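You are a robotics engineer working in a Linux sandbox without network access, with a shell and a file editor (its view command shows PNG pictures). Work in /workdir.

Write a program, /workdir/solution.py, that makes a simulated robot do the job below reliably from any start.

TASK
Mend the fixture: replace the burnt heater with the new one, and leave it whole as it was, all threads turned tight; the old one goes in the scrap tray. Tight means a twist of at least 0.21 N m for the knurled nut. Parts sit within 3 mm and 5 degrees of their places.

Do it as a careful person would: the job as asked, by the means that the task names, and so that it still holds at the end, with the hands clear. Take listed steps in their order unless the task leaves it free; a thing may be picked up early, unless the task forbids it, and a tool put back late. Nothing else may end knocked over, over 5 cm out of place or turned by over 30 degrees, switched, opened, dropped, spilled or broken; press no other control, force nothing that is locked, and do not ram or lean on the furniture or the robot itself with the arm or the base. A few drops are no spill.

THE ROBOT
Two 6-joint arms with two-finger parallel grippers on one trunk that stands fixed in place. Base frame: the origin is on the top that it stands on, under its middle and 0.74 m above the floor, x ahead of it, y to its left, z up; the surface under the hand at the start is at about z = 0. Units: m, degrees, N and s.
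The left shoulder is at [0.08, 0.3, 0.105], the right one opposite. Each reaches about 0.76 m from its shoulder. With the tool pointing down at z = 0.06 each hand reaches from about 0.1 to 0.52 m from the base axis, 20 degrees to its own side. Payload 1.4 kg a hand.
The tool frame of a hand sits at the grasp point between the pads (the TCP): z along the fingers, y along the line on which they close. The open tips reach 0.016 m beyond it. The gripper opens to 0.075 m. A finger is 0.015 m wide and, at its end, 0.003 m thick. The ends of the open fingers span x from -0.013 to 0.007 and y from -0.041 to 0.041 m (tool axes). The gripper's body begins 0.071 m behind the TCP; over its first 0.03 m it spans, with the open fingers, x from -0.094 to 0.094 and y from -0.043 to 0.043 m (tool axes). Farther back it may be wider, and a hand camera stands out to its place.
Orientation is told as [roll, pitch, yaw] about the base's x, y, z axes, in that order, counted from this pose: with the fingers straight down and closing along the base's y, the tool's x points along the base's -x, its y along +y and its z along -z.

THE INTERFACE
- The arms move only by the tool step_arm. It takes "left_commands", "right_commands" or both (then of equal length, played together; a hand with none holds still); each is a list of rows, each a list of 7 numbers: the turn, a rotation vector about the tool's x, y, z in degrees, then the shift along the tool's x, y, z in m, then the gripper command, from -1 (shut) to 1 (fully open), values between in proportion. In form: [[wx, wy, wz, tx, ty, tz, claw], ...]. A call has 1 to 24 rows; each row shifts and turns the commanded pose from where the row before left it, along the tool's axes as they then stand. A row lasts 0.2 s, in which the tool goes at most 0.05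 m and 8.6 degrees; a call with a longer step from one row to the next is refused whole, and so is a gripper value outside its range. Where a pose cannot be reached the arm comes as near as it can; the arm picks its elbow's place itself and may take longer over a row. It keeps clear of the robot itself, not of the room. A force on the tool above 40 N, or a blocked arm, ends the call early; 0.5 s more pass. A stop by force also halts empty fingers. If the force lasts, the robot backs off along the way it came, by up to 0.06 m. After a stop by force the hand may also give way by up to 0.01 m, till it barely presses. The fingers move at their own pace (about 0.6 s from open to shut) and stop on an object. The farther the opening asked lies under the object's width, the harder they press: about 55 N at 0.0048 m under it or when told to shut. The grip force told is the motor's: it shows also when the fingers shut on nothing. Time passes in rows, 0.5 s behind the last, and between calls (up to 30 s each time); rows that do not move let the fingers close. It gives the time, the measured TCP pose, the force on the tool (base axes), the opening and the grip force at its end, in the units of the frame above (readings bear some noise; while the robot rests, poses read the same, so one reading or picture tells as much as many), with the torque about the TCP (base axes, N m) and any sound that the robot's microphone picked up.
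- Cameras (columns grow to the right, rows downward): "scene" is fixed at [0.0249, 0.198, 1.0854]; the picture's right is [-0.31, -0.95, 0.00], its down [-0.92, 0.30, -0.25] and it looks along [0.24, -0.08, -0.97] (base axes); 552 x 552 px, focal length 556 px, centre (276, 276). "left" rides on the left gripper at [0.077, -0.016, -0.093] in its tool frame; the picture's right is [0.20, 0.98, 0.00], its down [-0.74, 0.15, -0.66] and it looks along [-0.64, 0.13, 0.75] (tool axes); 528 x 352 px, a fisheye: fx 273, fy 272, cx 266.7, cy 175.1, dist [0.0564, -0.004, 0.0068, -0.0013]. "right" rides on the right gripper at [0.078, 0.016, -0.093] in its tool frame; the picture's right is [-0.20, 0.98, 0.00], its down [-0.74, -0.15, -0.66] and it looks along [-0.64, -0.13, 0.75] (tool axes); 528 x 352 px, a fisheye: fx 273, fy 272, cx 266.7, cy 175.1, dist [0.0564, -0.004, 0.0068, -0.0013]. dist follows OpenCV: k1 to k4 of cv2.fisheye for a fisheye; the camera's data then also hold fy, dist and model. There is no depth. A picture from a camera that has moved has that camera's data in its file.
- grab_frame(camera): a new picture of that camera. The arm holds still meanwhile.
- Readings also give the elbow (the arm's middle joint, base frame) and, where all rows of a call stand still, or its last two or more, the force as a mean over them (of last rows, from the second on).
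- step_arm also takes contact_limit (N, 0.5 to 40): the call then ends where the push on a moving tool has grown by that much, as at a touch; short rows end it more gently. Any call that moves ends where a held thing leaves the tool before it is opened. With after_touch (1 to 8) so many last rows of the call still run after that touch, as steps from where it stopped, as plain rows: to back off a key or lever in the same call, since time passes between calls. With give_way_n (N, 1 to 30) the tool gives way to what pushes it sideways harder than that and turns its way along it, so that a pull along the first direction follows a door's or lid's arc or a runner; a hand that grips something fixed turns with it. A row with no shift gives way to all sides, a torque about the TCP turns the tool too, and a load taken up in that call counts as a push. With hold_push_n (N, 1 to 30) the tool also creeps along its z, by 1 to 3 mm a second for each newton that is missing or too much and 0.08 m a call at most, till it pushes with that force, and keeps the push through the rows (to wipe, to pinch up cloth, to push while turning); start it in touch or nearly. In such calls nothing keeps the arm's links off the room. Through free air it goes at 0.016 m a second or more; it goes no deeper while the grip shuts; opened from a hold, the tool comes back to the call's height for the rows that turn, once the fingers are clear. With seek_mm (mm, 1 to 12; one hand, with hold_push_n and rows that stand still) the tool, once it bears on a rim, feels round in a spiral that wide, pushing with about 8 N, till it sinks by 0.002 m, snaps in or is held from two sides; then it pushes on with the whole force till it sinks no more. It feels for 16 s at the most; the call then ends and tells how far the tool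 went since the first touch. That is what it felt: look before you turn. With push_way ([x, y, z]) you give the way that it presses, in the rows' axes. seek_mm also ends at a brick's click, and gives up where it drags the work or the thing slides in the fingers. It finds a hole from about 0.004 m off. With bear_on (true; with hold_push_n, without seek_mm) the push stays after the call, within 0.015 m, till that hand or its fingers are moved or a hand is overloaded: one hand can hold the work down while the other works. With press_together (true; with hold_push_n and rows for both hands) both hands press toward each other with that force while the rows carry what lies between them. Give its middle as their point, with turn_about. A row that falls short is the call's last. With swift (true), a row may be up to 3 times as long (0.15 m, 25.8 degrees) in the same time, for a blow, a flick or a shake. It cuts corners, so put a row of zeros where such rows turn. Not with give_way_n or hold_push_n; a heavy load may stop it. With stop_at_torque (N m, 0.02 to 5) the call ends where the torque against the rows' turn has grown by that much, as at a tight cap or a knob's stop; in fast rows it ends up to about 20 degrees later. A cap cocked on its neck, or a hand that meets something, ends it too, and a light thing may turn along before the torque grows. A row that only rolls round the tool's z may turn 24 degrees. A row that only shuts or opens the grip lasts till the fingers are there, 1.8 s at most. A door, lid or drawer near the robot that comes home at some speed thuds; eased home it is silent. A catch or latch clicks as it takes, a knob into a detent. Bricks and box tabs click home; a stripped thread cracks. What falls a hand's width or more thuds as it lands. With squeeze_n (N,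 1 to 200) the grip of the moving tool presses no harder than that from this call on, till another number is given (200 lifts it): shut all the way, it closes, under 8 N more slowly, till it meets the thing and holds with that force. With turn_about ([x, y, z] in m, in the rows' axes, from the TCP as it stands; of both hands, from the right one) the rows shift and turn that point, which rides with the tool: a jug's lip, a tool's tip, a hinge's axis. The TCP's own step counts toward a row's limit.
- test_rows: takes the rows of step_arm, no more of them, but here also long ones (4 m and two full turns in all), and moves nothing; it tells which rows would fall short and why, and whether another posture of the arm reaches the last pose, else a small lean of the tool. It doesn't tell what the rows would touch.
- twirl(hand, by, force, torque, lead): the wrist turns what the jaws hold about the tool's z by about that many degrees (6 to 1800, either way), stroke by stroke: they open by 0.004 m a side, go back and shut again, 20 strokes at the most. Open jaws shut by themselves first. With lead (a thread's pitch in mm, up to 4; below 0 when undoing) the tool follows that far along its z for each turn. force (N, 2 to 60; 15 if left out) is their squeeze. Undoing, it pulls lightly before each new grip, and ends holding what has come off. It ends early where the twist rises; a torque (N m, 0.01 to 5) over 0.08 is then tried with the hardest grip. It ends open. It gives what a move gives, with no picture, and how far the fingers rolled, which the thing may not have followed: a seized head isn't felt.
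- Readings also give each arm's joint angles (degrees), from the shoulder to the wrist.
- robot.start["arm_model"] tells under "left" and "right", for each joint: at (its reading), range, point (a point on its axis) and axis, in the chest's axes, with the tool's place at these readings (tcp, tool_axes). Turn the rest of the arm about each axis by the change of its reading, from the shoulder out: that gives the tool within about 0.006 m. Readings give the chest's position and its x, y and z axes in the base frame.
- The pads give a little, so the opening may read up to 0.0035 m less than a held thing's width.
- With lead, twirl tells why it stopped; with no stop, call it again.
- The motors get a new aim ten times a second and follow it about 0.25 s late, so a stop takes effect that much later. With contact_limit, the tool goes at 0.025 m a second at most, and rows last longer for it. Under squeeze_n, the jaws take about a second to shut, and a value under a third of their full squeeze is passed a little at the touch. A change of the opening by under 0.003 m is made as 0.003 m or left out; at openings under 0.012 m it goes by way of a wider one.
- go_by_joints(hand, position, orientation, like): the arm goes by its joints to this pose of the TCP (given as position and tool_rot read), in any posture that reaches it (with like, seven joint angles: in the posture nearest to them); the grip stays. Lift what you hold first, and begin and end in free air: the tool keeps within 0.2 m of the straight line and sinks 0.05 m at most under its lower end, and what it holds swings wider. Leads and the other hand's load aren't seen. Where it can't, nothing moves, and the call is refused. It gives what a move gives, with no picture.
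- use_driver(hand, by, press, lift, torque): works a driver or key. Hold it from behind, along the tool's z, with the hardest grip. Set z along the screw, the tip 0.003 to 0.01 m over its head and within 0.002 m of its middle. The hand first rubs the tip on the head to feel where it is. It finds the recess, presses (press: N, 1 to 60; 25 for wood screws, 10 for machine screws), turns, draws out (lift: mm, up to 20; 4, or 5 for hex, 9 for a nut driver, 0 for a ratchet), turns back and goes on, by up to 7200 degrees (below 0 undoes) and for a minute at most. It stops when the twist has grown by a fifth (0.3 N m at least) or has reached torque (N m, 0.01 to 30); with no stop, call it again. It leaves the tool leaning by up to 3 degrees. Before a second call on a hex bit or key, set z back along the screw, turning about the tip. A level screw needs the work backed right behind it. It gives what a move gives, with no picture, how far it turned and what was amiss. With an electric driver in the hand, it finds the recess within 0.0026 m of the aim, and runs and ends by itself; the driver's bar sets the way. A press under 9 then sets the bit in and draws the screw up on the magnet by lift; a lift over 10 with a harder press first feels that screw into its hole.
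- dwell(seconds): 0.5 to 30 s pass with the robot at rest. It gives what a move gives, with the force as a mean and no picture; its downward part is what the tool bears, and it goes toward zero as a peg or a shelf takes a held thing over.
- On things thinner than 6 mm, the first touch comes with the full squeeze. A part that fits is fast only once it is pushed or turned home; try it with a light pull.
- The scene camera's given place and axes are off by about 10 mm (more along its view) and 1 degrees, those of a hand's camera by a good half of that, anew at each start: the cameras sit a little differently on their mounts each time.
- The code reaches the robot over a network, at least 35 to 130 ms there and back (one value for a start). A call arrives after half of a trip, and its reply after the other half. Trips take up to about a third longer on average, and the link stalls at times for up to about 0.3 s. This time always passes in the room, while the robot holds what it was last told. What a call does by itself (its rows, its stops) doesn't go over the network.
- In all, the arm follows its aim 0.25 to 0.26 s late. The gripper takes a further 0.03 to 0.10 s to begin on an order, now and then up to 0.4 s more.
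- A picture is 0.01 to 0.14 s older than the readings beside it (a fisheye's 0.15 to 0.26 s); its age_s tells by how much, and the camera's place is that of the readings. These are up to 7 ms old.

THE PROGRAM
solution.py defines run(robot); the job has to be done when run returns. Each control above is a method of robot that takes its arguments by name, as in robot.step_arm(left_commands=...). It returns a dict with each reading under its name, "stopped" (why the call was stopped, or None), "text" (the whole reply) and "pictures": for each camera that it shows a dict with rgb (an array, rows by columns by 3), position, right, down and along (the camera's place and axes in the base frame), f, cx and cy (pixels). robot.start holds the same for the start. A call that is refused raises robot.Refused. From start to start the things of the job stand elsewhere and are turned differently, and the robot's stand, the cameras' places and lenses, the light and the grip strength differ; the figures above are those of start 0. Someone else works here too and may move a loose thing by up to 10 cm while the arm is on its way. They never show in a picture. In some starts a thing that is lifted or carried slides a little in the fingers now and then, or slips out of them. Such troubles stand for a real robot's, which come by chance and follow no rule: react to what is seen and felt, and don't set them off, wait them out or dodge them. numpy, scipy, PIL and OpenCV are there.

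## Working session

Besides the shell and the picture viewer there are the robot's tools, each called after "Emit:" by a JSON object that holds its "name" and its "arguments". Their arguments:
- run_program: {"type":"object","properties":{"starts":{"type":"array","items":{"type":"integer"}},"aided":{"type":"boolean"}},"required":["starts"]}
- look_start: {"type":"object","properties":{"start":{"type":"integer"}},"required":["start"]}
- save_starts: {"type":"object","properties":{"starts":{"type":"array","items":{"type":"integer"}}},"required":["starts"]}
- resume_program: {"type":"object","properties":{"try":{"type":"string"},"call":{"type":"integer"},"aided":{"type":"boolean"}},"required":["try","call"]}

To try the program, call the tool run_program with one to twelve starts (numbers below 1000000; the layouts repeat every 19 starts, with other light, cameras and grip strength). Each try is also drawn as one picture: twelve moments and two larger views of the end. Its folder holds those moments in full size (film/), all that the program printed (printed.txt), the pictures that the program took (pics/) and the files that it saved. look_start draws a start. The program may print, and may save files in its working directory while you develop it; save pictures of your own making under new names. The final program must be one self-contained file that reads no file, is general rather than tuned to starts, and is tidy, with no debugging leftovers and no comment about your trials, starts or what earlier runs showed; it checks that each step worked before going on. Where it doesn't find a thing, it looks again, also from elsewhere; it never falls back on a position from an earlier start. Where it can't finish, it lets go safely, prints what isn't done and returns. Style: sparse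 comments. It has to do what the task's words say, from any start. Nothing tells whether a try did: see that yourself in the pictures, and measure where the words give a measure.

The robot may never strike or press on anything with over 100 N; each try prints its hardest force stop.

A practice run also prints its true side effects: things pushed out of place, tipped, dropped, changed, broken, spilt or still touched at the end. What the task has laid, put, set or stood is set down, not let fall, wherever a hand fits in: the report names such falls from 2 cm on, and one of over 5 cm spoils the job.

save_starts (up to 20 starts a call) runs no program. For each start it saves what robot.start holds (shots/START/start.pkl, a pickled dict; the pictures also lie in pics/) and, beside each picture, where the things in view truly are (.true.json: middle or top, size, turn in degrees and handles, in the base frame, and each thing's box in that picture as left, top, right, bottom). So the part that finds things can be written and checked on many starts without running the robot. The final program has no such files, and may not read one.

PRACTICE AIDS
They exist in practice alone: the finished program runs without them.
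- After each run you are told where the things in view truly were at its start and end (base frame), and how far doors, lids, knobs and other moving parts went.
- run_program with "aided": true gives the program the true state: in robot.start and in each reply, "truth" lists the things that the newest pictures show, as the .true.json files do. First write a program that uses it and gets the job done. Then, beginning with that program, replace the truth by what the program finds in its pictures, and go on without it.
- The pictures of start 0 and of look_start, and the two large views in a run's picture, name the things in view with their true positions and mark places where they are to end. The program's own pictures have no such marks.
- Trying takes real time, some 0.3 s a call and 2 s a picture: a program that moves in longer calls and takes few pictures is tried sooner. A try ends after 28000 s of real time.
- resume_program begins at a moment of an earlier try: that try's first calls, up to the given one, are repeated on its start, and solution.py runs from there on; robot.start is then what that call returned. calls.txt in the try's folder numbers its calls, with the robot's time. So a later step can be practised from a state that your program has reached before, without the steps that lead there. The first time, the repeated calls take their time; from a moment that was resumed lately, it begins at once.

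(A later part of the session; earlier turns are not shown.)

```bash
cd /workdir && cat src/geo.py src/parts.py src/main.py
```

```text
import itertools
from collections import namedtuple

import cv2
import numpy as np
from scipy.spatial import ConvexHull
from scipy.spatial.transform import Rotation

MM = 0.001
DEG = np.pi / 180
UP = np.array([0.0, 0.0, 1.0])
FLIP = np.diag([-1.0, 1.0, -1.0, 1.0])
norm = np.linalg.norm


class Mishap(Exception):
    """A step went wrong and may be tried again."""


class Trouble(Exception):
    """The job can't go on."""


# Geometry


def turn(vector):
    return cv2.Rodrigues(np.asarray(vector, float))[0]


def turn_of(matrix):
    return Rotation.from_matrix(matrix[:3, :3]).as_rotvec()


def pose(place=(0, 0, 0), axes=None, yaw=0.0):
    T = np.eye(4)
    T[:3, :3] = turn(UP * yaw) if axes is None else Rotation.from_matrix(axes).as_matrix()
    T[:3, 3] = place
    return T


def inv(T):
    back = np.eye(4)
    back[:3, :3] = T[:3, :3].T
    back[:3, 3] = -T[:3, :3].T @ T[:3, 3]
    return back


def apply(T, points):
    return np.asarray(points, float) @ T[:3, :3].T + T[:3, 3]


def nudge(change):
    T = np.eye(4)
    T[:3, :3] = turn(change[3:])
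    T[:3, 3] = change[:3]
    return T


def nudge_of(T):
    return np.r_[T[:3, 3], turn_of(T)]


def rigid_sway(lever):
    """How a point moves with a nudge about an origin that lies lever away."""
    return np.block([[np.eye(3), np.cross(np.eye(3), lever).T], [np.zeros((3, 3)), np.eye(3)]])


def raised(T, height):
    return pose(UP * height) @ T


def at_height(T, z):
    return raised(T, z - T[2, 3])


def yaw_of(T):
    return np.arctan2(-T[0, 1], T[1, 1])


def wrap(angle, period=2 * np.pi):
    return (angle + period / 2) % period - period / 2


def spread(shift, tilt):
    """A nudge's covariance from mm and degrees."""
    return np.diag(np.r_[np.ones(3) * shift * MM, np.ones(3) * tilt * DEG] ** 2)


def lattice(*axes):
    return np.stack(np.meshgrid(*axes, indexing="ij"), -1).reshape(-1, len(axes))


class Shape:
    """Edge points, with the faces that meet there, and the convex solids that can hide them."""

    def __init__(self, edges=(), solids=()):
        self.edges = np.array(edges, float).reshape(-1, 13)
        self.points, self.steps, self.face_a, self.face_b = np.split(self.edges[:, :12], 4, 1)
        self.rounded = self.edges[:, 12] > 0
        self.solids = list(solids)

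    def __add__(self, other):
        return Shape(np.r_[self.edges, other.edges], self.solids + other.solids)

    def moved(self, T):
        R = T[:3, :3].T
        edges = np.c_[apply(T, self.points), self.steps @ R, self.face_a @ R, self.face_b @ R, self.rounded]
        return Shape(edges, [(normals @ R, offsets + normals @ R @ T[:3, 3]) for normals, offsets in self.solids])

    def bulk(self, grow=0.0):
        return Shape([], [(normals, offsets + grow) for normals, offsets in self.solids])

    def depth(self, view, rays):
        """How far along each ray from the camera the shape begins; view is its pose in the camera's frame."""
        origin, local = inv(view)[:3, 3], rays @ view[:3, :3]
        nearest = np.full(len(rays), np.inf)
        for normals, offsets in self.solids:
            along = normals @ local.T
            t = (offsets - 0.2 * MM - normals @ origin)[:, None] / np.where(np.abs(along) < 1e-12, 1e-12, along)
            enter = np.where(along < 0, t, 0).max(0)
            leave = np.where(along >= 0, t, np.inf).min(0)
            nearest = np.minimum(nearest, np.where(enter < leave, enter, np.inf))
        return nearest

    def showing(self, picture, view, screen):
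        """Indices of the edge points that show; screen holds what else may hide them, in the camera's frame."""
        sight = inv(view)[:3, 3] - self.points
        a, b = (sight * self.face_a).sum(1) > 0, (sight * self.face_b).sum(1) > 0
        points = apply(view, self.points)
        index = np.flatnonzero(np.where(self.rounded, a != b, a | b) & (points[:, 2] > 0.01) & picture.inside(picture.project(points)))
        index = index[self.depth(view, points[index]) > 1]
        return index[screen.depth(np.eye(4), points[index]) > 1]


def line(a, b, face_a, face_b, rounded=False):
    a, b = np.array(a) * MM, np.array(b) * MM
    n = max(1, round(norm(b - a) / (1.5 * MM)))
    return [np.r_[a + (b - a) * (i + 0.5) / n, (b - a) / n, face_a, face_b, rounded] for i in range(n)]


def prism(corners, low, high, edges="tbs"):
    """An upright prism in mm; edges names those to look for: top, bottom, sides."""
    corners = np.asarray(corners, float)
    sides = np.roll(corners, -1, 0) - corners
    out = np.c_[sides[:, 1], -sides[:, 0], np.zeros(len(sides))] / norm(sides, axis=1)[:, None]
    rows = []
    for i, (a, b) in enumerate(zip(corners, corners + sides)):
        if "t" in edges:
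            rows += line([*a, high], [*b, high], UP, out[i])
        if "b" in edges:
            rows += line([*a, low], [*b, low], -UP, out[i])
        if "s" in edges:
            rows += line([*a, low], [*a, high], out[i - 1], out[i], len(corners) > 4)
    return Shape(rows, [(np.r_[out, [UP, -UP]], np.r_[(out[:, :2] * corners).sum(1), high, -low] * MM)])


def oblong(length, width, x=0, y=0):
    return np.array([[-1, -1], [1, -1], [1, 1], [-1, 1]]) * [length / 2, width / 2] + [x, y]


def circle(diameter, x=0):
    sides = 24 if diameter > 15 else 12
    angles = np.arange(sides) * 2 * np.pi / sides
    return np.c_[np.cos(angles), np.sin(angles)] * diameter / (1 + np.cos(np.pi / sides)) + [x, 0]


def mark(corners, z):
    """An outline on a top face."""
    return Shape([row for a, b in zip(corners, np.roll(corners, -1, 0)) for row in line([*a, z], [*b, z], UP, UP)])


def hull(corners):
    planes = np.unique(ConvexHull(np.array(corners) * MM).equations.round(7), axis=0)
    return Shape([], [(planes[:, :3], -planes[:, 3])])


# Pictures


def colours(rgb, close):
    """Masks of the colours that matter, judged against the green of the table; from afar, copper may glare."""
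    light = np.log(cv2.GaussianBlur(rgb, (0, 0), 0.6) + 8)
    red, blue, level = light[..., 0] - light[..., 1], light[..., 2] - light[..., 1], light.mean(2)
    green = (red < -0.1) & (blue < -0.03) & (level > 3.2)
    r, b, usual = (np.median(x[green]) if green.mean() > 0.02 else other for x, other in ((red, -0.28), (blue, -0.24), (level, 4.5)))
    table = (red < 0.4 * r) & (blue < 0.3 * b) & (level > usual - 1.1)
    return {
        "table": table,
        "bare": cv2.erode(cv2.medianBlur(table.astype(np.uint8), 5), np.ones((3, 3), np.uint8)) > 0,
        "blue": (blue > b + 0.35) & (red < -0.15),
        "red": red > 0.55,
        "copper": (red < 0.9) & (red > r + 0.47 if close else (red > 0.04) & (level > usual - 1)),
        "dark": ~table & (level < usual - 0.15),
        "grey": ~table & (red < 0.4) & (blue < 0.25),
    }


class Picture:
    def __init__(self, data):
        self.rgb = data["rgb"]
        self.pose = pose(data["position"], np.c_[data["right"], data["down"], data["along"]])
        self.focal = np.array([data["f"], data.get("fy", data["f"])])
        self.centre = np.array([data["cx"], data["cy"]]) - 0.5
        self.dist = data["dist"] if data.get("model") == "fisheye" else None
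        self.size = np.array(self.rgb.shape[1::-1])
        self.soft = cv2.GaussianBlur(self.rgb.astype(np.float32), (0, 0), 0.5)
        self.slope = [cv2.Scharr(self.soft, -1, *d) / 32 for d in ((1, 0), (0, 1))]
        self.level = cv2.GaussianBlur(self.soft.mean(2), (0, 0), 2) + 30
        self.fields, self.colours = {}, colours(self.soft, self.dist is not None)

    def bend(self, angle):
        a, k = angle * angle, self.dist
        return angle * (1 + a * (k[0] + a * (k[1] + a * (k[2] + a * k[3]))))

    def project(self, points):
        xy, z = points[..., :2], points[..., 2:]
        if self.dist is None:
            return xy / np.maximum(z, 1e-3) * self.focal + self.centre
        r = np.hypot(xy[..., :1], xy[..., 1:]) + 1e-12
        return xy / r * self.bend(np.minimum(np.arctan2(r, z), 1.6)) * self.focal + self.centre

    def inside(self, pixels, margin=3):
        return ((pixels > margin) & (pixels < self.size - 1 - margin)).all(-1)

    def nearest(self, pixels):
        at = np.clip(np.rint(pixels), 0, self.size - 1).astype(int)
        return at[..., 1], at[..., 0]

    def shows(self, colour, points):
        pixels = self.project(points)
        return self.colours[colour][self.nearest(pixels)] & self.inside(pixels, 0)

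    def sample(self, image, pixels):
        p = pixels.astype(np.float32)
        return cv2.remap(image, p[..., 0], p[..., 1], cv2.INTER_LINEAR, borderMode=cv2.BORDER_REPLICATE)

    def outline(self, points, steps):
        """Pixels, normals and weights of edge points given in the camera's frame."""
        pixels = self.project(points)
        way = self.project(points + steps) - pixels
        length = np.hypot(way[..., 0], way[..., 1]) + 1e-9
        return pixels, way[..., ::-1] * [1, -1] / length[..., None], np.minimum(length, 4) / 4

    def field(self, reach):
        """Edge strength for eight directions, smeared over some pixels."""
        if reach not in self.fields:
            gx, gy = self.slope
            xx, xy, yy = (cv2.GaussianBlur((a * b).sum(2), (0, 0), 0.8) for a, b in ((gx, gx), (gx, gy), (gy, gy)))
            angle = 0.5 * np.arctan2(2 * xy, xx - yy)
            contrast = np.maximum(np.hypot(xx - yy, 2 * xy) ** 0.5 - 1.5, 0) / self.level
            strength = contrast**2 / (contrast**2 + 0.08**2)
            disc = cv2.getStructuringElement(cv2.MORPH_ELLIPSE, (reach // 2 * 2 + 1,) * 2)
            layers = [cv2.dilate(strength * np.cos(angle - k * np.pi / 8) ** 16, disc) for k in range(8)]
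            layers = np.array([cv2.GaussianBlur(layer, (0, 0), reach / 2.5) for layer in layers])
            self.fields[reach] = layers - 0.6 * layers.mean(0)
        return self.fields[reach]

    def support(self, points, steps, reach):
        """How well each of many sets of edge points lies on edges."""
        pixels, normals, _ = self.outline(points, steps)
        way = np.rint(np.arctan2(normals[..., 1], normals[..., 0]) * 8 / np.pi).astype(int) % 8
        return np.where(self.inside(pixels), self.field(reach)[(way, *self.nearest(pixels))], 0.1).mean(-1)

    def edges_near(self, pixels, normals, reach):
        """Offsets and strengths (0 to 1) of the best few edges across each point."""
        spots = pixels[:, None] + np.arange(-reach - 1, reach + 2)[:, None] * normals[:, None]
        gx, gy = (self.sample(g, spots) for g in self.slope)
        nx, ny = normals[:, 0, None, None], normals[:, 1, None, None]
        across = norm(gx * nx + gy * ny, axis=2)
        along = norm(gx * ny - gy * nx, axis=2)
        a, b, c = across[:, :-2], across[:, 1:-1], across[:, 2:]
        contrast = (np.maximum(across - 1.5 * along - 1, 0) / self.sample(self.level, spots))[:, 1:-1]
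        strength = np.where((b >= a) & (b > c) & self.inside(spots[:, 1:-1], 1), contrast**2 / (contrast**2 + 0.07**2), 0)
        offsets = np.arange(-reach, reach + 1) + np.clip((a - c) / np.minimum(2 * (a + c - 2 * b), -1e-6), -0.5, 0.5)
        best = np.argsort(-strength, 1)[:, :5]
        return np.take_along_axis(offsets, best, 1), np.take_along_axis(strength, best, 1)


# A shape in a picture; screen is what may hide it, frame what its pose is told in, both in the camera's frame
Sight = namedtuple("Sight", "picture shape screen frame", defaults=(Shape(), np.eye(4)))


class Fit:
    """A shape's edges fitted to one or more sights.

    guess is the expected pose, slack its covariance as a nudge;
    found is the share that shows of the edges which fix the shape along its x, or along its y if that is less.
    """

    def __init__(self, sights, guess, slack, view, reaches):
        self.view, self.found, self.length, self.info = view, 0.0, 0.0, np.zeros((6, 6))
        prior = np.linalg.inv(slack)
        for reach in reaches:
            parts = [part for part in (self.measure(*sight, reach) for sight in sights) if part]
            if not parts:
                return
            J, offsets, strength, weight = map(np.concatenate, zip(*parts))
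            off = nudge_of(inv(guess) @ self.view)
            change = np.zeros(6)
            for width in np.geomspace(reach / 2, max(0.6, reach / 6), 6):
                match = strength * np.exp(-0.5 * ((offsets - (J @ change)[:, None]) / width) ** 2)
                share = match / (match.sum(1, keepdims=True) + 0.15) * weight[:, None] / (3 * width**2)
                info = J.T @ (J * share.sum(1)[:, None])
                change = np.linalg.solve(info + prior, J.T @ (share * offsets).sum(1) - prior @ off)
            self.view = self.view @ nudge(change)
        found = (strength * np.exp(-0.5 * (offsets - (J @ change)[:, None]) ** 2)).max(1)
        bearing = weight[:, None] * (J[:, :2] ** 2 / (J[:, :3] ** 2).sum(1, keepdims=True) + 0.02)
        self.length, self.found, self.info = weight.sum(), min(found @ bearing / bearing.sum(0)), info

    def measure(self, picture, shape, screen, frame, reach):
        view = frame @ self.view
        index = shape.showing(picture, view, screen)
        if len(index) < 8:
            return None
        axes, local = view[:3, :3].T, shape.points[index]
        points = apply(view, local)
        pixels, normals, weight = picture.outline(points, shape.steps[index] @ axes)
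        pull = np.stack([((picture.project(points + 1e-5 * axis) - pixels) * normals).sum(1) for axis in axes], 1) / 1e-5
        return np.c_[pull, np.cross(local, pull)], *picture.edges_near(pixels, normals, reach), weight


def scatter(view, changes, points, steps):
    """Points and their steps for many nudges of a pose."""
    axes = (view[:3, :3] @ Rotation.from_rotvec(changes[:, 3:]).as_matrix()).transpose(0, 2, 1)
    return points @ axes + apply(view, changes[:, None, :3]), steps @ axes


def match(sights, guess, slack):
    """The best fit among poses drawn from the slack, narrowing down in rounds."""
    random = np.random.default_rng(0)
    sets = []
    for picture, shape, screen, frame in sights:
        index = shape.showing(picture, frame @ guess, screen)
        if len(index) >= 8:
            index = random.permutation(index)[: 160 // len(sights)]
            sets.append((picture, frame @ guess, shape.points[index], shape.steps[index]))
    fits = [Fit(sights, guess, slack, guess, (4, 3, 2))]
    if not sets:
        return fits[0]
    root = np.linalg.cholesky(slack)
    picture, view, points, steps = sets[0]
    moved = picture.project(scatter(view, root.T, points, steps)[0]) - picture.project(apply(view, points))
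    stray = np.sqrt(np.square(moved).sum(0).mean())
    draws = random.normal(size=(int(np.clip(6 * stray**2, 200, 4000)), 6)) * 1.2
    for reach in (r for r in (9, 5, 3) if r < 2 * stray):
        score = np.mean([picture.support(*scatter(view, draws @ root.T, *edges), reach) for picture, view, *edges in sets], 0)
        best = draws[np.argsort(0.002 * (draws**2).sum(1) - score)[:12]]
        fits.append(Fit(sights, guess, slack, guess @ nudge(root @ best[0]), (reach, 3, 2)))
        draws = np.r_[best, np.repeat(best, 50, 0) + random.normal(size=(600, 6)) * min(0.6, 0.6 * reach / stray)]
    return max(fits, key=lambda fit: fit.found * fit.length**0.5)


def likeliest(sights, options, margin):
    """The best match for any (guess, slack); a later one has to be better by the margin."""
    fits = [match(sights, *option) for option in options]
    return fits[np.argmax([fit.found - margin * i for i, fit in enumerate(fits)])]
# The things, in mm, each with its origin under its middle; x runs along the bar

POSTS, PINS = (-80, 80), (-49, 49)
TRAY_FLOOR = 4 * MM


def hexagon(diameter, x):
    angles = np.arange(6) * np.pi / 3 + np.pi / 6
    return np.c_[np.cos(angles), np.sin(angles)] * diameter / 2 + [x, 0]


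def rounded(length, width, radius):
    angles = np.arange(4)[:, None] * np.pi / 2 + np.linspace(np.pi, 1.5 * np.pi, 4)
    middles = oblong(length - 2 * radius, width - 2 * radius)[:, None]
    return (middles + radius * np.stack([np.cos(angles), np.sin(angles)], -1)).reshape(-1, 2)


class Thing:
    """period is the turn after which it looks the same; grasp and entry are heights over its foot:
    that of the TCP, and that by which it must rise to be clear of its seat."""

    def __init__(self, name, shape, size, colour, period=180, seat=(0, 0, 0), grasp=0, entry=0):
        self.name, self.shape, self.colour = name, shape, colour
        self.size, self.period = np.array(size) * MM, period * DEG
        self.seat, self.grasp, self.entry = pose(np.array(seat) * MM), grasp * MM, entry * MM
        self.face = lattice(np.linspace(-0.32, 0.32, 5), [-0.25, 0, 0.25], [1]) * self.size
        self.core = shape.points - (shape.points - UP * self.size / 2) * 4 * MM / self.size
        self.sits, self.fitted = self.seat, True
        self.pose, self.sure = None, False
        self.hold = self.first_hold = None

    def rise(self):
        return self.sits[2, 3] - self.seat[2, 3]

    def at_home(self, sits):
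        shift, spin = np.split(nudge_of(inv(self.seat) @ sits), 2)
        return norm(shift) < 3.5 * MM and norm(spin) < 4.5 * DEG

    def correct(self, change):
        self.pose = self.pose @ pose([*change[:2], 0], yaw=change[2])


def make_fixture():
    shape = prism(oblong(209.3, 109.1), 0, 11.6, "t") + prism(oblong(60, 60), 11.6, 25.9) + mark(oblong(36.9, 36.9), 25.9)
    for post, pin, clamp in zip(POSTS, PINS, (-112.8, 112.8)):
        shape += prism(hexagon(13.9, post), 11.6, 67.5, "st") + prism(circle(7.7, post), 67.5, 95.7, "st")
        shape += prism(circle(12, pin), 11.6, 44.2, "st") + prism(circle(4.7, pin), 44.2, 57.5, "st")
        shape += prism(oblong(24.6, 20.3, clamp), 0, 15.4, "t") + prism(hexagon(11, clamp * 1.03), 15.4, 20, "t")
    fixture = Thing("fixture", shape, (250, 110, 109), "blue")
    fixture.face = lattice(np.linspace(-50, 50, 7), [-6, 6], [84.7]) * MM
    return fixture


def make_nut(post):
    shape = prism(circle(29.6), 14.3, 24) + prism(circle(16.3), 0, 14.3, "sb")
    return Thing("nut", shape, (29.6, 29.6, 24), "dark", 0, (post, 0, 85), 22, 10.7)


def make_bar():
    shape = sum((mark(circle(10.3, post), 11) for post in POSTS), prism(oblong(188, 26.1), 0, 11))
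    return Thing("load bar", shape, (188, 26.1, 11), "blue", 180, (0, 0, 73.7), 18.5, 22)


def make_sink():
    shape = prism(oblong(111.6, 53.7), 0, 6.1) + prism(oblong(80, 53.7), 6.1, 27, "s")
    shape += Shape([row for x in (-40, 40) for row in line([x, -26.8, 27], [x, 26.8, 27], UP, [np.sign(x), 0, 0])])
    shape = sum((mark(circle(6.8, pin), 6.1) for pin in PINS), shape)
    return Thing("heat sink", shape, (111.6, 53.7, 27), "grey", 180, (0, 0, 46), 25, 11.5)


def make_heater(name, colour):
    return Thing(name, prism(oblong(31.8, 31.8), 0, 28), (31.8, 31.8, 28), colour, 90, (0, 0, 18), 28, 8)


def make_tray():
    return Thing("tray", prism(rounded(130, 100, 10), 0, 28), (130, 100, 28), "red")
def run(robot):
    job = Job(robot)
    steps = job.steps()
    try:
        while steps:
            job.persist(*steps[0][1:])
            steps.pop(0)
        print("The fixture is mended.")
    except (Trouble, robot.Refused) as trouble:
        print(f"Stopped: {trouble}. Not done: {', '.join(step[0] for step in steps)}.")
        try:
            job.recover()
            job.persist(job.retire)
        except (Mishap, Trouble, robot.Refused) as trouble:
            print(f"The hands aren't clear: {trouble}.")
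```

```bash
cd /workdir && cat src/belief.py src/find.py src/room.py build.py devtop.py
```

```text
# What is where

DRIFT_SPREAD = np.array([0.12, 0.12, 0.15, 0.2, 0.2, 0.2]) * DEG
ARM_SPREAD = np.r_[np.array([2, 1.5, 2, 2.5, 2.5, 2.5]) * DEG, DRIFT_SPREAD, np.array([6, 6, 3]) * MM, np.array([1.5, 1.5, 0.1]) * DEG, [1.5 * MM] * 3]
SCENE_SPREAD = np.r_[np.array([12, 12, 18]) * MM, [1.2 * DEG] * 3]
PLAY = np.array([0.1, 0.03, 0.05, 0.1, 0.15, 0.15]) * DEG


class Overview:
    name, load = "scene", None

    def __init__(self, robot):
        self.robot, self.pose = robot, Picture(robot.start["pictures"]["scene"]).pose

    def camera(self):
        return self.pose

    def sway(self, point):
        return rigid_sway(point - self.pose[:3, 3])

    def correct(self, change):
        self.pose = pose(self.pose[:3, 3] + change[:3], turn(change[3:]) @ self.pose[:3, :3])

    def grab(self):
        return Picture(self.robot.grab_frame(camera="scene")["pictures"]["scene"])


class Belief:
    """A Kalman filter over the errors of the cameras' poses and the places of resting things."""

    def __init__(self):
        self.slots, self.cov = {}, np.zeros((0, 0))

    def reset(self, owner, spreads):
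        if owner not in self.slots:
            self.slots[owner] = len(self.cov) + np.arange(len(spreads))
            self.cov = np.pad(self.cov, (0, len(spreads)))
        slot = self.slots[owner]
        self.cov[slot, :] = self.cov[:, slot] = 0
        self.cov[slot, slot] = np.square(spreads)

    def doubt(self, thing, shift, angle):
        slot = self.slots[thing]
        self.cov[slot, slot] += np.square([shift * MM, shift * MM, angle * DEG])

    def age(self, arm):
        """Lets go of what was known of an arm's passing errors as it moves."""
        slot, keep = self.slots[arm][6:12], np.exp(-norm(arm.moved) / (60 * DEG))
        self.cov[slot, :] *= keep
        self.cov[:, slot] *= keep
        self.cov[slot, slot] += (1 - keep**2) * DRIFT_SPREAD**2 + PLAY**2 * np.minimum(arm.moved / (0.3 * DEG), 1)
        arm.drift, arm.moved = arm.drift * keep, np.zeros(6)

    def expect(self, eye, thing):
        """The thing's pose in the camera's frame, its covariance, and how it hangs on the unknowns."""
        H = np.zeros((6, len(self.cov)))
        H[:, self.slots[eye]] = -np.kron(np.eye(2), thing.pose[:3, :3].T) @ eye.sway(thing.pose[:3, 3])
        H[[0, 1, 5], self.slots[thing]] = 1
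        return inv(eye.camera()) @ thing.pose, H @ self.cov @ H.T + spread(0.2, 0.1), H

    def vagueness(self, arm, thing):
        """How well the fingers' place is known against a thing."""
        _, slack, _ = self.expect(arm, thing)
        lever = rigid_sway((inv(thing.pose) @ arm.tool())[:3, 3])[:3]
        return np.trace(lever @ slack @ lever.T) ** 0.5

    def update(self, eye, thing, fit):
        total = np.zeros(len(self.cov))
        for _ in range(3):
            guess, slack, H = self.expect(eye, thing)
            gain = self.cov @ H.T @ np.linalg.inv(slack)
            change = gain @ (nudge_of(inv(guess) @ fit.view) + H @ total) - total
            total += change
            for owner, slot in self.slots.items():
                owner.correct(change[slot])
        self.cov -= gain @ (slack - np.linalg.inv(np.linalg.inv(slack) + fit.info)) @ gain.T
        self.cov = (self.cov + self.cov.T) / 2
# Finding things


def tint(sight, thing, view):
    """The share of a thing's top in view that has its colour."""
    face = apply(sight.frame @ view, thing.face)
    face = face[sight.picture.inside(sight.picture.project(face)) & (sight.screen.depth(np.eye(4), face) > 1)]
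    return (sight.picture.shows(thing.colour, face).sum() + 0.5) / (len(face) + 1)


def likeness(picture, thing, fit):
    """How far a fit looks like the thing standing on the table, from 0 to 1."""
    face = picture.shows(thing.colour, apply(fit.view, thing.face)).mean()
    body = np.zeros(picture.size[::-1], np.uint8)
    pixels = picture.project(apply(fit.view, thing.shape.points))
    cv2.fillConvexPoly(body, cv2.convexHull(np.rint(pixels).astype(np.int32)), 1)
    near, far = (cv2.dilate(body, np.ones((n, n), np.uint8)) for n in (5, 11))
    table = (picture.colours["table"] | picture.colours["red"])[far > near].mean() if (far > near).any() else 0
    return fit.found * min(1, face / 0.7) * min(1, 0.2 + table / 0.6) * min(1, fit.length / 12)


def search(picture, camera, thing, shape, screen, spots):
    """The best (likeness, pose, fit) for a thing at any of the spots."""
    back = inv(camera)
    spots = spots[picture.shows(thing.colour, apply(back, spots + UP * thing.face[0, 2]))]
    rim = np.flatnonzero(shape.face_a[:, 2] > 0.9)
    rim = rim[shape.points[rim, 2] > 0.7 * thing.face[0, 2]]
    rim = rim[:: max(1, len(rim) // 40)]
    scores, places = [np.zeros(0)], [np.zeros((0, 4))]
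    for yaw in np.arange(0, thing.period + 0.001, min(30 * DEG, 0.012 / thing.size[0])):
        R = turn(UP * yaw).T
        share = picture.shows(thing.colour, apply(back, spots[:, None] + thing.face @ R)).mean(1)
        likely = spots[share > 0.45]
        points = apply(back, likely[:, None] + shape.points[rim] @ R)
        scores.append(picture.support(points, shape.steps[rim] @ R @ camera[:3, :3], 3 if picture.dist is None else 9) + 0.3 * share[share > 0.45])
        places.append(np.c_[likely, np.full(len(likely), yaw)])
    scores, places = np.concatenate(scores), np.concatenate(places)
    tilt = 1.2 if picture.dist is None else 3
    slack = np.diag(np.square([4 * MM, 4 * MM, 3 * MM, tilt * DEG, tilt * DEG, min(8 * DEG, 0.007 / thing.size[0])]))
    best = (0, None, None)
    for _ in range(10):
        if not len(scores):
            break
        place = places[scores.argmax()]
        fit = match([Sight(picture, shape, screen)], back @ pose(place[:3], yaw=place[3]), slack)
        found = camera @ fit.view
        best = max(best, (likeness(picture, thing, fit), pose([*found[:2, 3], 0], yaw=yaw_of(found)), fit), key=lambda x: x[0])
        others = norm(places[:, :3] - place[:3], axis=1) > 0.6 * thing.size[1]
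        scores, places = scores[others], places[others]
    return best


def rummage(sights, part, guess):
    """The best fit for a part that lies askew somewhere near a pose."""
    random = np.random.default_rng(0)
    scale = np.sqrt(np.diag(spread((20, 20, 12), (15, 10, 20)) if part.period else spread((1.5, 1.5, 8), 0.2)))
    rim = random.permutation(np.flatnonzero(part.shape.face_a[:, 2] > 0.9))[:50]
    points, steps = np.r_[part.shape.points[rim], part.face], part.shape.steps[rim]

    def score(changes, reach):
        total = -0.002 * np.square(changes / scale).sum(1)
        for picture, _, _, frame in sights:
            places, ways = scatter(frame @ guess, changes, points, steps)
            total += picture.support(places[:, : len(rim)], ways, reach) + 0.3 * picture.shows(part.colour, places[:, len(rim) :]).mean(1)
        return total

    fits = []
    for _ in range(5):
        draws = random.normal(size=(8000, 6)) * scale
        for reach, noise in ((25, 0.4), (15, 0.25), (15, 0.15), (9, 0.1), (9, 0.06), (5, 0)):
            best = draws[np.argsort(-score(draws, reach))[:20]]
            draws = np.r_[best, np.repeat(best, 50, 0) + random.normal(size=(1000, 6)) * scale * noise]
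        fits.append(match(sights, guess @ nudge(best[0]), np.diag(np.square(0.15 * scale))))
    return max(fits, key=lambda fit: fit.found * fit.length**0.5)
# Where there is room

CELL, CORNER, CELLS = 0.005, np.array([-0.1, -0.85]), np.array([160, 340])
LEVELS = np.array([0, 12, 25, 40, 60, 85, 115, 150, 200]) * MM
AMPLE = 0.025
REACH = 0.425


def cell_of(points):
    at = np.clip(np.rint((points[..., :2] - CORNER) / CELL).astype(int), 0, CELLS - 1)
    return at[..., 0], at[..., 1]


def underside(gap):
    """Points on the lower side of the hand, in the tool's frame."""
    points = [*lattice(np.linspace(-94, 100, 9), [-45, 0, 45], [-71]), *lattice([-69, -30, 7], [-65, 65], [-57])]
    for z, far, out in ((16, -8, 3), (3, -18, 5), (-10, -29, 8), (-30, -46, 16), (-49, -63, 24)):
        points += [*lattice(np.linspace(far, 6, 3), np.array([-1, 1]) * (gap / MM / 2 + out), [z])]
    return np.array(points) * MM


class Room:
    """How high anything may stand on each patch: no higher than the lowest line of sight to bare table."""

    def __init__(self):
        self.cells = np.c_[lattice(*map(np.arange, CELLS)) * CELL + CORNER, np.zeros(CELLS.prod())]
        self.top = np.ones(len(self.cells))
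        self.distances = None

    def carve(self, picture, camera):
        for level in LEVELS[LEVELS < camera[2, 3] - 0.04]:
            unsure = np.flatnonzero(self.top > level)
            self.top[unsure[picture.shows("bare", apply(inv(camera), self.cells[unsure] + UP * level))]] = level

    def block(self, place):
        self.top[norm(self.cells - place, axis=1) < 0.04] = 0.06

    def seen_bare(self, spots):
        return self.top.reshape(CELLS)[cell_of(spots)] == 0

    def chart(self, standing, ignored=()):
        """Works out the distances to obstacles; known things are given as (shape, pose)."""
        top, known, sky = self.top.copy(), np.zeros(len(self.top)), pose(-UP * 100)
        for shapes, counts in ((standing, 1), (ignored, 0)):
            for shape, T in shapes:
                near = np.flatnonzero(norm(self.cells[:, :2] - T[:2, 3], axis=1) < 0.17)
                rays = apply(sky, self.cells[near])
                top[near[shape.bulk(0.018).depth(sky @ T, rays) < 2]] = 0
                known[near] = np.maximum(known[near], counts * 100 * (1 - shape.bulk(0.002).depth(sky @ T, rays).clip(0, 1)))
        top = np.maximum(top, known).reshape(CELLS)
        self.distances = np.array([cv2.distanceTransform((top <= level).astype(np.uint8), cv2.DIST_L2, 5) for level in LEVELS]) * CELL - CELL / 2

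    def clearance(self, points):
        """The least sideways distance of each set of points from anything that reaches up to them."""
        level = np.searchsorted(LEVELS, points[..., 2] - 0.006).clip(1) - 1
        return self.distances[(level, *cell_of(points))].min(-1)

    def ease(self, arm, places, yaw, gap):
        """How easily the upright hand works at each place, in metres of spare room."""
        offset = places[:, :2] - arm.base
        distance, bearing = norm(offset, axis=1), np.arctan2(offset[:, 1], offset[:, 0])
        roll = np.abs(wrap(yaw - bearing))
        room = self.clearance(places[:, None] + apply(pose(yaw=yaw) @ FLIP, underside(gap)))
        strain = 0.15 * (distance - 0.36).clip(0) + 0.4 * (0.21 - distance).clip(0) + 0.002 * roll**2 + 0.002 * bearing**4
        return np.where((roll < 108 * DEG) & (distance > 0.155) & (distance < 0.45), room.clip(max=AMPLE) - strain, -np.inf)

    def spots(self, arm, part, other, shared):
        """Tool poses that set the held part down in the clear, best first; shared ones suit the other arm too."""
        places = np.c_[lattice(np.arange(0.06, 0.5, 0.01), np.arange(-0.72, 0.72, 0.01)), np.full(44 * 144, part.grasp)]
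        for user in (arm, other) if shared else (arm,):
            places = places[norm(places[:, :2] - user.base, axis=1) < REACH - 0.012]
        foot = lattice(np.linspace(-0.5, 0.5, 9), [-0.5, 0, 0.5], [0]) * part.size - UP * part.grasp
        tall = self.clearance(places[:, None] + UP * 0.14) - 0.1
        cost = 0.02 * norm(places[:, :2] - arm.tool()[:2, 3], axis=1)
        if not shared:
            cost += 0.1 * (0.45 - norm(places[:, :2] - other.base, axis=1)).clip(0, 0.08)
        gap, yaws, scores = part.size[1] + 0.02, np.arange(24) * 15 * DEG, []
        for yaw in yaws:
            around = self.clearance(places[:, None] + foot @ turn(UP * yaw).T) - 0.02
            score = self.ease(arm, places, yaw, gap) + np.minimum(np.minimum(around, tall) - AMPLE, 0) - cost
            if shared:
                score += np.max([self.ease(other, places, yaw + k * part.period, gap) for k in range(4)], 0)
            scores.append(np.where(around > -0.012, score, -np.inf))
        scores = np.array(scores)
        for index in np.argsort(-scores, None)[:200]:
            which, where = np.unravel_index(index, scores.shape)
            if scores[which, where] > -np.inf:
                yield pose(places[where], yaw=yaws[which]) @ FLIP
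"""build.py [--resume RUN STEP] files... : dev build; build.py --final"""
import sys,base64,zlib
parts='geo arm parts belief find room cell job'.split()
src='\n\n'.join(open(f'src/{p}.py').read() for p in parts)
args=sys.argv[1:]
if args[:1]==['--final']: src+='\n\n'+open('src/main.py').read();args=[]
elif args[:1]==['--resume']:
    import glob
    f=glob.glob(f'runs/{args[1]}/ck_{args[2]}_*.bin')[0];print('resume at call',f.split('_')[-1][:-4])
    src+='\n\nRESUME=%r\n'%base64.b64encode(open(f,'rb').read()).decode();args=args[3:]
else: src+='\n\nRESUME=None\n'
for f in args: src+='\n\n'+open(f).read()
open('solution.py','w').write(src)
import pickle, time, sys, base64, zlib, io, traceback
np.set_printoptions(linewidth=200, suppress=True, precision=1)
LOG = []
TRACE = open('trace.txt', 'w', buffering=1)
_print = print
def print(*a, **k):
    _print(*a, **k, file=TRACE)
    if str(a[0]).startswith(('Trying', '  !', '  ~', 'Stopped', 'calls')): _print(*a, **k)
class Spy:
    def __init__(s, robot):
        s.r = robot; s.n = 0; s.start = robot.start; s.Refused = robot.Refused; s.last = robot.start; s.truth = robot.start.get('truth'); s.watch = 0
    def __getattr__(s, k):
        if k.startswith('__'): raise AttributeError(k)
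        f = getattr(s.r, k)
        def g(**kw):
            out = f(**kw); s.n += 1
            if 't' in out: s.last = out
            LOG.append(('call', s.n, k, kw, {a: b for a, b in out.items() if a != 'pictures'}))
            if k == 'grab_frame':
                s.pic = out['pictures'][kw['camera']]; s.truth = out.get('truth')
                LOG.append(('raw', s.n, kw['camera'], s.pic))
            if k == 'grab_frame' and s.watch:
                s.watch -= 1; print('  ! truth', [(t['name'], t.get('centre'), t['yaw'], t.get('tilt')) for t in s.truth or [] if any(w in t['name'] for w in s.what)])
            if 'left the tool' in (out.get('stopped') or ''):
                s.what = [a.load.name for a in s.job.arms if a.load]; s.watch = 1 if s.what else 0
                print('  ! at', [(a.load.name, out[a.name + '_position']) for a in s.job.arms if a.load])
            if out.get('stopped') or 'out of reach' in out['text']: print('  !', s.n, k, out.get('stopped'), [l[:200] for l in out['text'].split('\n') if 'reach' in l])
            for l in out['text'].split('\n'):
                if 'sound' in l or 'heard' in l: print('  ~', s.n, l[:200])
            return out
        return g
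CLASSES = {c.__name__: c for c in (Shape, Arm, Thing, Overview, Belief, Room, Job)}
class Out(pickle.Pickler):
    def persistent_id(s, o):
        if isinstance(o, Spy): return 'robot'
        if isinstance(o, type) and CLASSES.get(o.__name__) is o: return o.__name__
    def reducer_override(s, o):
        if CLASSES.get(type(o).__name__) is type(o): return object.__new__, (type(o),), {k: (None if k == 'distances' else v) for k, v in o.__dict__.items()}
        return NotImplemented
class In(pickle.Unpickler):
    def persistent_load(s, i): return R if i == 'robot' else CLASSES[i]
def checkpoint(job, name, extra=None):
    b = io.BytesIO(); Out(b).dump((job, R.n, name, extra)); open(f'ck_{name}_{R.n}.bin', 'wb').write(zlib.compress(b.getvalue()))
def traced(cls, name, show):
    f = getattr(cls, name)
    def g(*a, **k):
        before = show(*a, **k)
        if before is not None and not hasattr(before, 'send'): print(R.n, '%.0fs' % R.last['t'], before); return f(*a, **k)
        if before is None: return f(*a, **k)
        next(before); out = f(*a, **k)
        try: before.send(out)
        except StopIteration: pass
        return out
    setattr(cls, name, g)
FITS = []
_match = match
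def match(*a):
    f = _match(*a); FITS.append(f); del FITS[:-10]; return f
def rel(job, eye, thing): return inv(thing.pose) @ (eye.tool() if eye in job.arms else eye.camera())
def s_observe(job, eye, picture, thing):
    before = rel(job, eye, thing); seen = yield
    f = FITS[-1]; after = rel(job, eye, thing)
    print('   ', R.n, eye.name[0], thing.name, 'seen' if seen else 'NOT SEEN', '%.2f/%d' % (f.found, f.length), 'd', (after - before)[:3, 3] / MM, turn_of(after @ inv(before)) / DEG, 'at', after[:3, 3] / MM, 'v %.1f' % (job.belief.vagueness(eye, thing) / MM) if eye in job.arms else '')
    LOG.append(('fit', R.n, thing.name, dict(view=f.view, info=f.info, found=f.found, camera=eye.camera(), pose=thing.pose, seated=[(p.name, p.sits) for p in job.seated], gap=getattr(eye, 'gap', 0), mount=getattr(eye, 'mount', None), q=getattr(eye, 'q', None), load=eye.load and (eye.load.name, eye.load.hold), truth=R.truth)))
def s_discover(job, eye, picture, thing):
    ok = yield
    print('   ', R.n, eye.name[0], 'search', thing.name, (thing.pose[:2, 3] / MM, round(yaw_of(thing.pose) / DEG)) if ok else 'NONE')
def s_hold(job, arm, picture):
    before = arm.load.hold if arm.load.first_hold is None else arm.load.first_hold; yield
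    h = arm.load.hold; f = max(FITS[-2:], key=lambda f: f.found)
    print('   ', R.n, 'hold %.2f %.2f/%d' % (FITS[-2].found, FITS[-1].found, f.length), h[:3, 3] / MM, 'slid', (h - before)[:3, 3] / MM, turn_of(h @ inv(before)) / DEG)
    LOG.append(('hold', R.n, arm.load.name, dict(view=inv(arm.mount) @ h, found=f.found, gap=arm.gap, mount=arm.mount, first=before)))
def s_perch(job, arm, part):
    ok = yield
    print('  ! PERCHED', R.n, part.name, ok, '%.2f' % max(f.found for f in FITS[-5:]), nudge_of(inv(part.seat) @ part.sits) / np.r_[[MM] * 3, [DEG] * 3], [(t['centre'], t['yaw'], t['tilt']) for t in R.truth or [] if part.name in t['name']])
_rummage = rummage
def rummage(sights, part, guess):
    f = _rummage(sights, part, guess)
    LOG.append(('rummage', R.n, part.name, dict(sights=[(dict(rgb=s.picture.rgb), s.screen.solids, s.frame) for s in sights], guess=guess, view=f.view, found=f.found, truth=R.truth, fixture=R.job.fixture.pose)))
    return f
traced(Cell, 'perched', s_perch)
def s_seat(job, arm, part):
    f = yield; s = f.view
    print('   ', R.n, 'SEAT', part.name, ['%.2f/%d' % (f.found, f.length) for f in FITS[-2:]], nudge_of(inv(part.seat) @ s) / np.r_[[MM] * 3, [DEG] * 3], 'expected rise %.1f' % (part.rise() / MM), [(t['centre'], t['yaw'], t['tilt']) for t in R.truth or [] if part.name in t['name']])
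    LOG.append(('hold', R.n, part.name, dict(view=inv(arm.camera()) @ job.fixture.pose @ s, found=0, gap=arm.gap, mount=arm.mount)))
def s_mount(arm):
    ok = yield
    print('   ', R.n, 'mount', ok, '%.2f' % FITS[-1].found, nudge_of(arm.mount @ inv(arm.told_mount)) / np.r_[[MM] * 3, [DEG] * 3])
def s_move(arm, goal, step=0.025, **o):
    yield
    if o.get('free') is False: print('   ', R.n, 'contact move err', (arm.tool() - goal)[:3, 3] / MM, turn_of(arm.tool() @ inv(goal)) / DEG, 'z %.1f' % (arm.tool()[2, 3] / MM))
def s_settle(arm, goal, *a, **o):
    n = R.n; yield
    print('   ', R.n, 'settled in', R.n - n, (arm.tool() - goal)[:3, 3] / MM, turn_of(arm.tool() @ inv(goal)) / DEG)
def s_roll(arm, place, roll, *a, **o):
    yield
    if o.get('free') is False: print('   ', R.n, 'rolled to %.1f' % (arm.polar(arm.tool())[3] / DEG), 'lag %.2f' % ((arm.aim - arm.motor)[5] / DEG), (arm.tool() - place)[:3, 3] / MM, 'Tz', R.last[arm.name + '_torque'][2], 'gap', arm.gap)
traced(Cell, 'observe', s_observe); traced(Cell, 'discover', s_discover); traced(Cell, 'check_hold', s_hold); traced(Arm, 'find_mount', s_mount)
traced(Cell, 'check_seat', s_seat); traced(Arm, 'move', s_move); traced(Arm, 'settle', s_settle); traced(Arm, 'roll', s_roll)
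traced(Job, 'unscrew', lambda j, a, p: f'UNSCREW {a.name}'); traced(Job, 'run_down', lambda j, a, p: f'RUN DOWN {a.name} {p.rise()/MM:.1f}')
traced(Handler, 'take', lambda j, a, p: f'TAKE {p.name} {a.name}')
traced(Job, 'set_down', lambda j, a, p: f'SET DOWN {a.load.name} {p[:3,3]/MM} {yaw_of(p)/DEG:.0f}')
traced(Job, 'insert', lambda j, a: f'INSERT {a.load.name}')
traced(Job, 'let_go', lambda j, a, *r: f'LET GO {a.load.name}')
def run(robot):
    global R
    R = Spy(robot); t0 = time.time()
    try:
        if RESUME: job, R.n, name, extra = In(io.BytesIO(zlib.decompress(base64.b64decode(RESUME)))).load()
        else: job, name = Job(R), None
        for p in (*job.nuts, job.bar, job.sink, job.old, job.new): p.__dict__.setdefault('fitted', p in job.seated); p.__dict__.setdefault('first_hold', p.hold)
        for p in (*job.nuts, job.bar, job.sink, job.old, job.new, job.fixture, job.tray): p.__dict__.setdefault('sure', p.pose is not None)
        for a in job.arms:
            for k, v in dict(stickiness=np.full(6, 0.92), last_way=np.zeros(6), corridor=0.25, knocks=0).items(): a.__dict__.setdefault(k, v)
        R.job = job; work(job, name)
    except Exception as e: traceback.print_exc(file=TRACE); print('Stopped', repr(e))
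    finally:
        print('calls', R.n, 'sim', R.last['t'], 'real %.0f' % (time.time() - t0))
        pickle.dump(LOG, open('log.pkl', 'wb'))
def work(job, name):
    for i, step in list(enumerate(job.steps()))[int(name or 0):]:
        checkpoint(job, str(i)); print('STEP', i, step[0])
        job.persist(*step[1:])
```

```bash
cd /workdir && grep -n "Trying\|^STEP" runs/026_start77/trace.txt; echo; grep -n "Trying\|^STEP" runs/026_start70/trace.txt
```

```text
1:STEP 0 find the things
9:STEP 1 take off the nut
58:STEP 2 take off the nut
107:STEP 3 take off the load bar
126:STEP 4 take off the heat sink
145:STEP 5 scrap the burnt heater
195:STEP 6 put in the new heater
248:STEP 7 put in the heat sink
276:STEP 8 put in the load bar
304:STEP 9 screw on a nut
362:STEP 10 screw on a nut
369:Trying again: the nut wasn't where expected
381:Trying again: the nut wasn't where expected
393:Trying again: the nut wasn't where expected
405:Trying again: the nut wasn't where expected
417:Trying again: the nut wasn't where expected
429:Trying again: the nut wasn't where expected
441:Trying again: the nut wasn't where expected
511:STEP 11 tighten the first nut
523:STEP 12 clear the hands

1:STEP 0 find the things
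17:STEP 1 take off the nut
66:STEP 2 take off the nut
115:STEP 3 take off the load bar
134:STEP 4 take off the heat sink
153:STEP 5 scrap the burnt heater
178:STEP 6 put in the new heater
185:Trying again: the new heater wasn't where expected
213:STEP 7 put in the heat sink
241:STEP 8 put in the load bar
333:Trying again: the load bar doesn't go in
425:Trying again: the load bar doesn't go in
454:STEP 9 screw on a nut
510:STEP 10 screw on a nut
581:STEP 11 tighten the first nut
593:STEP 12 clear the hands
```

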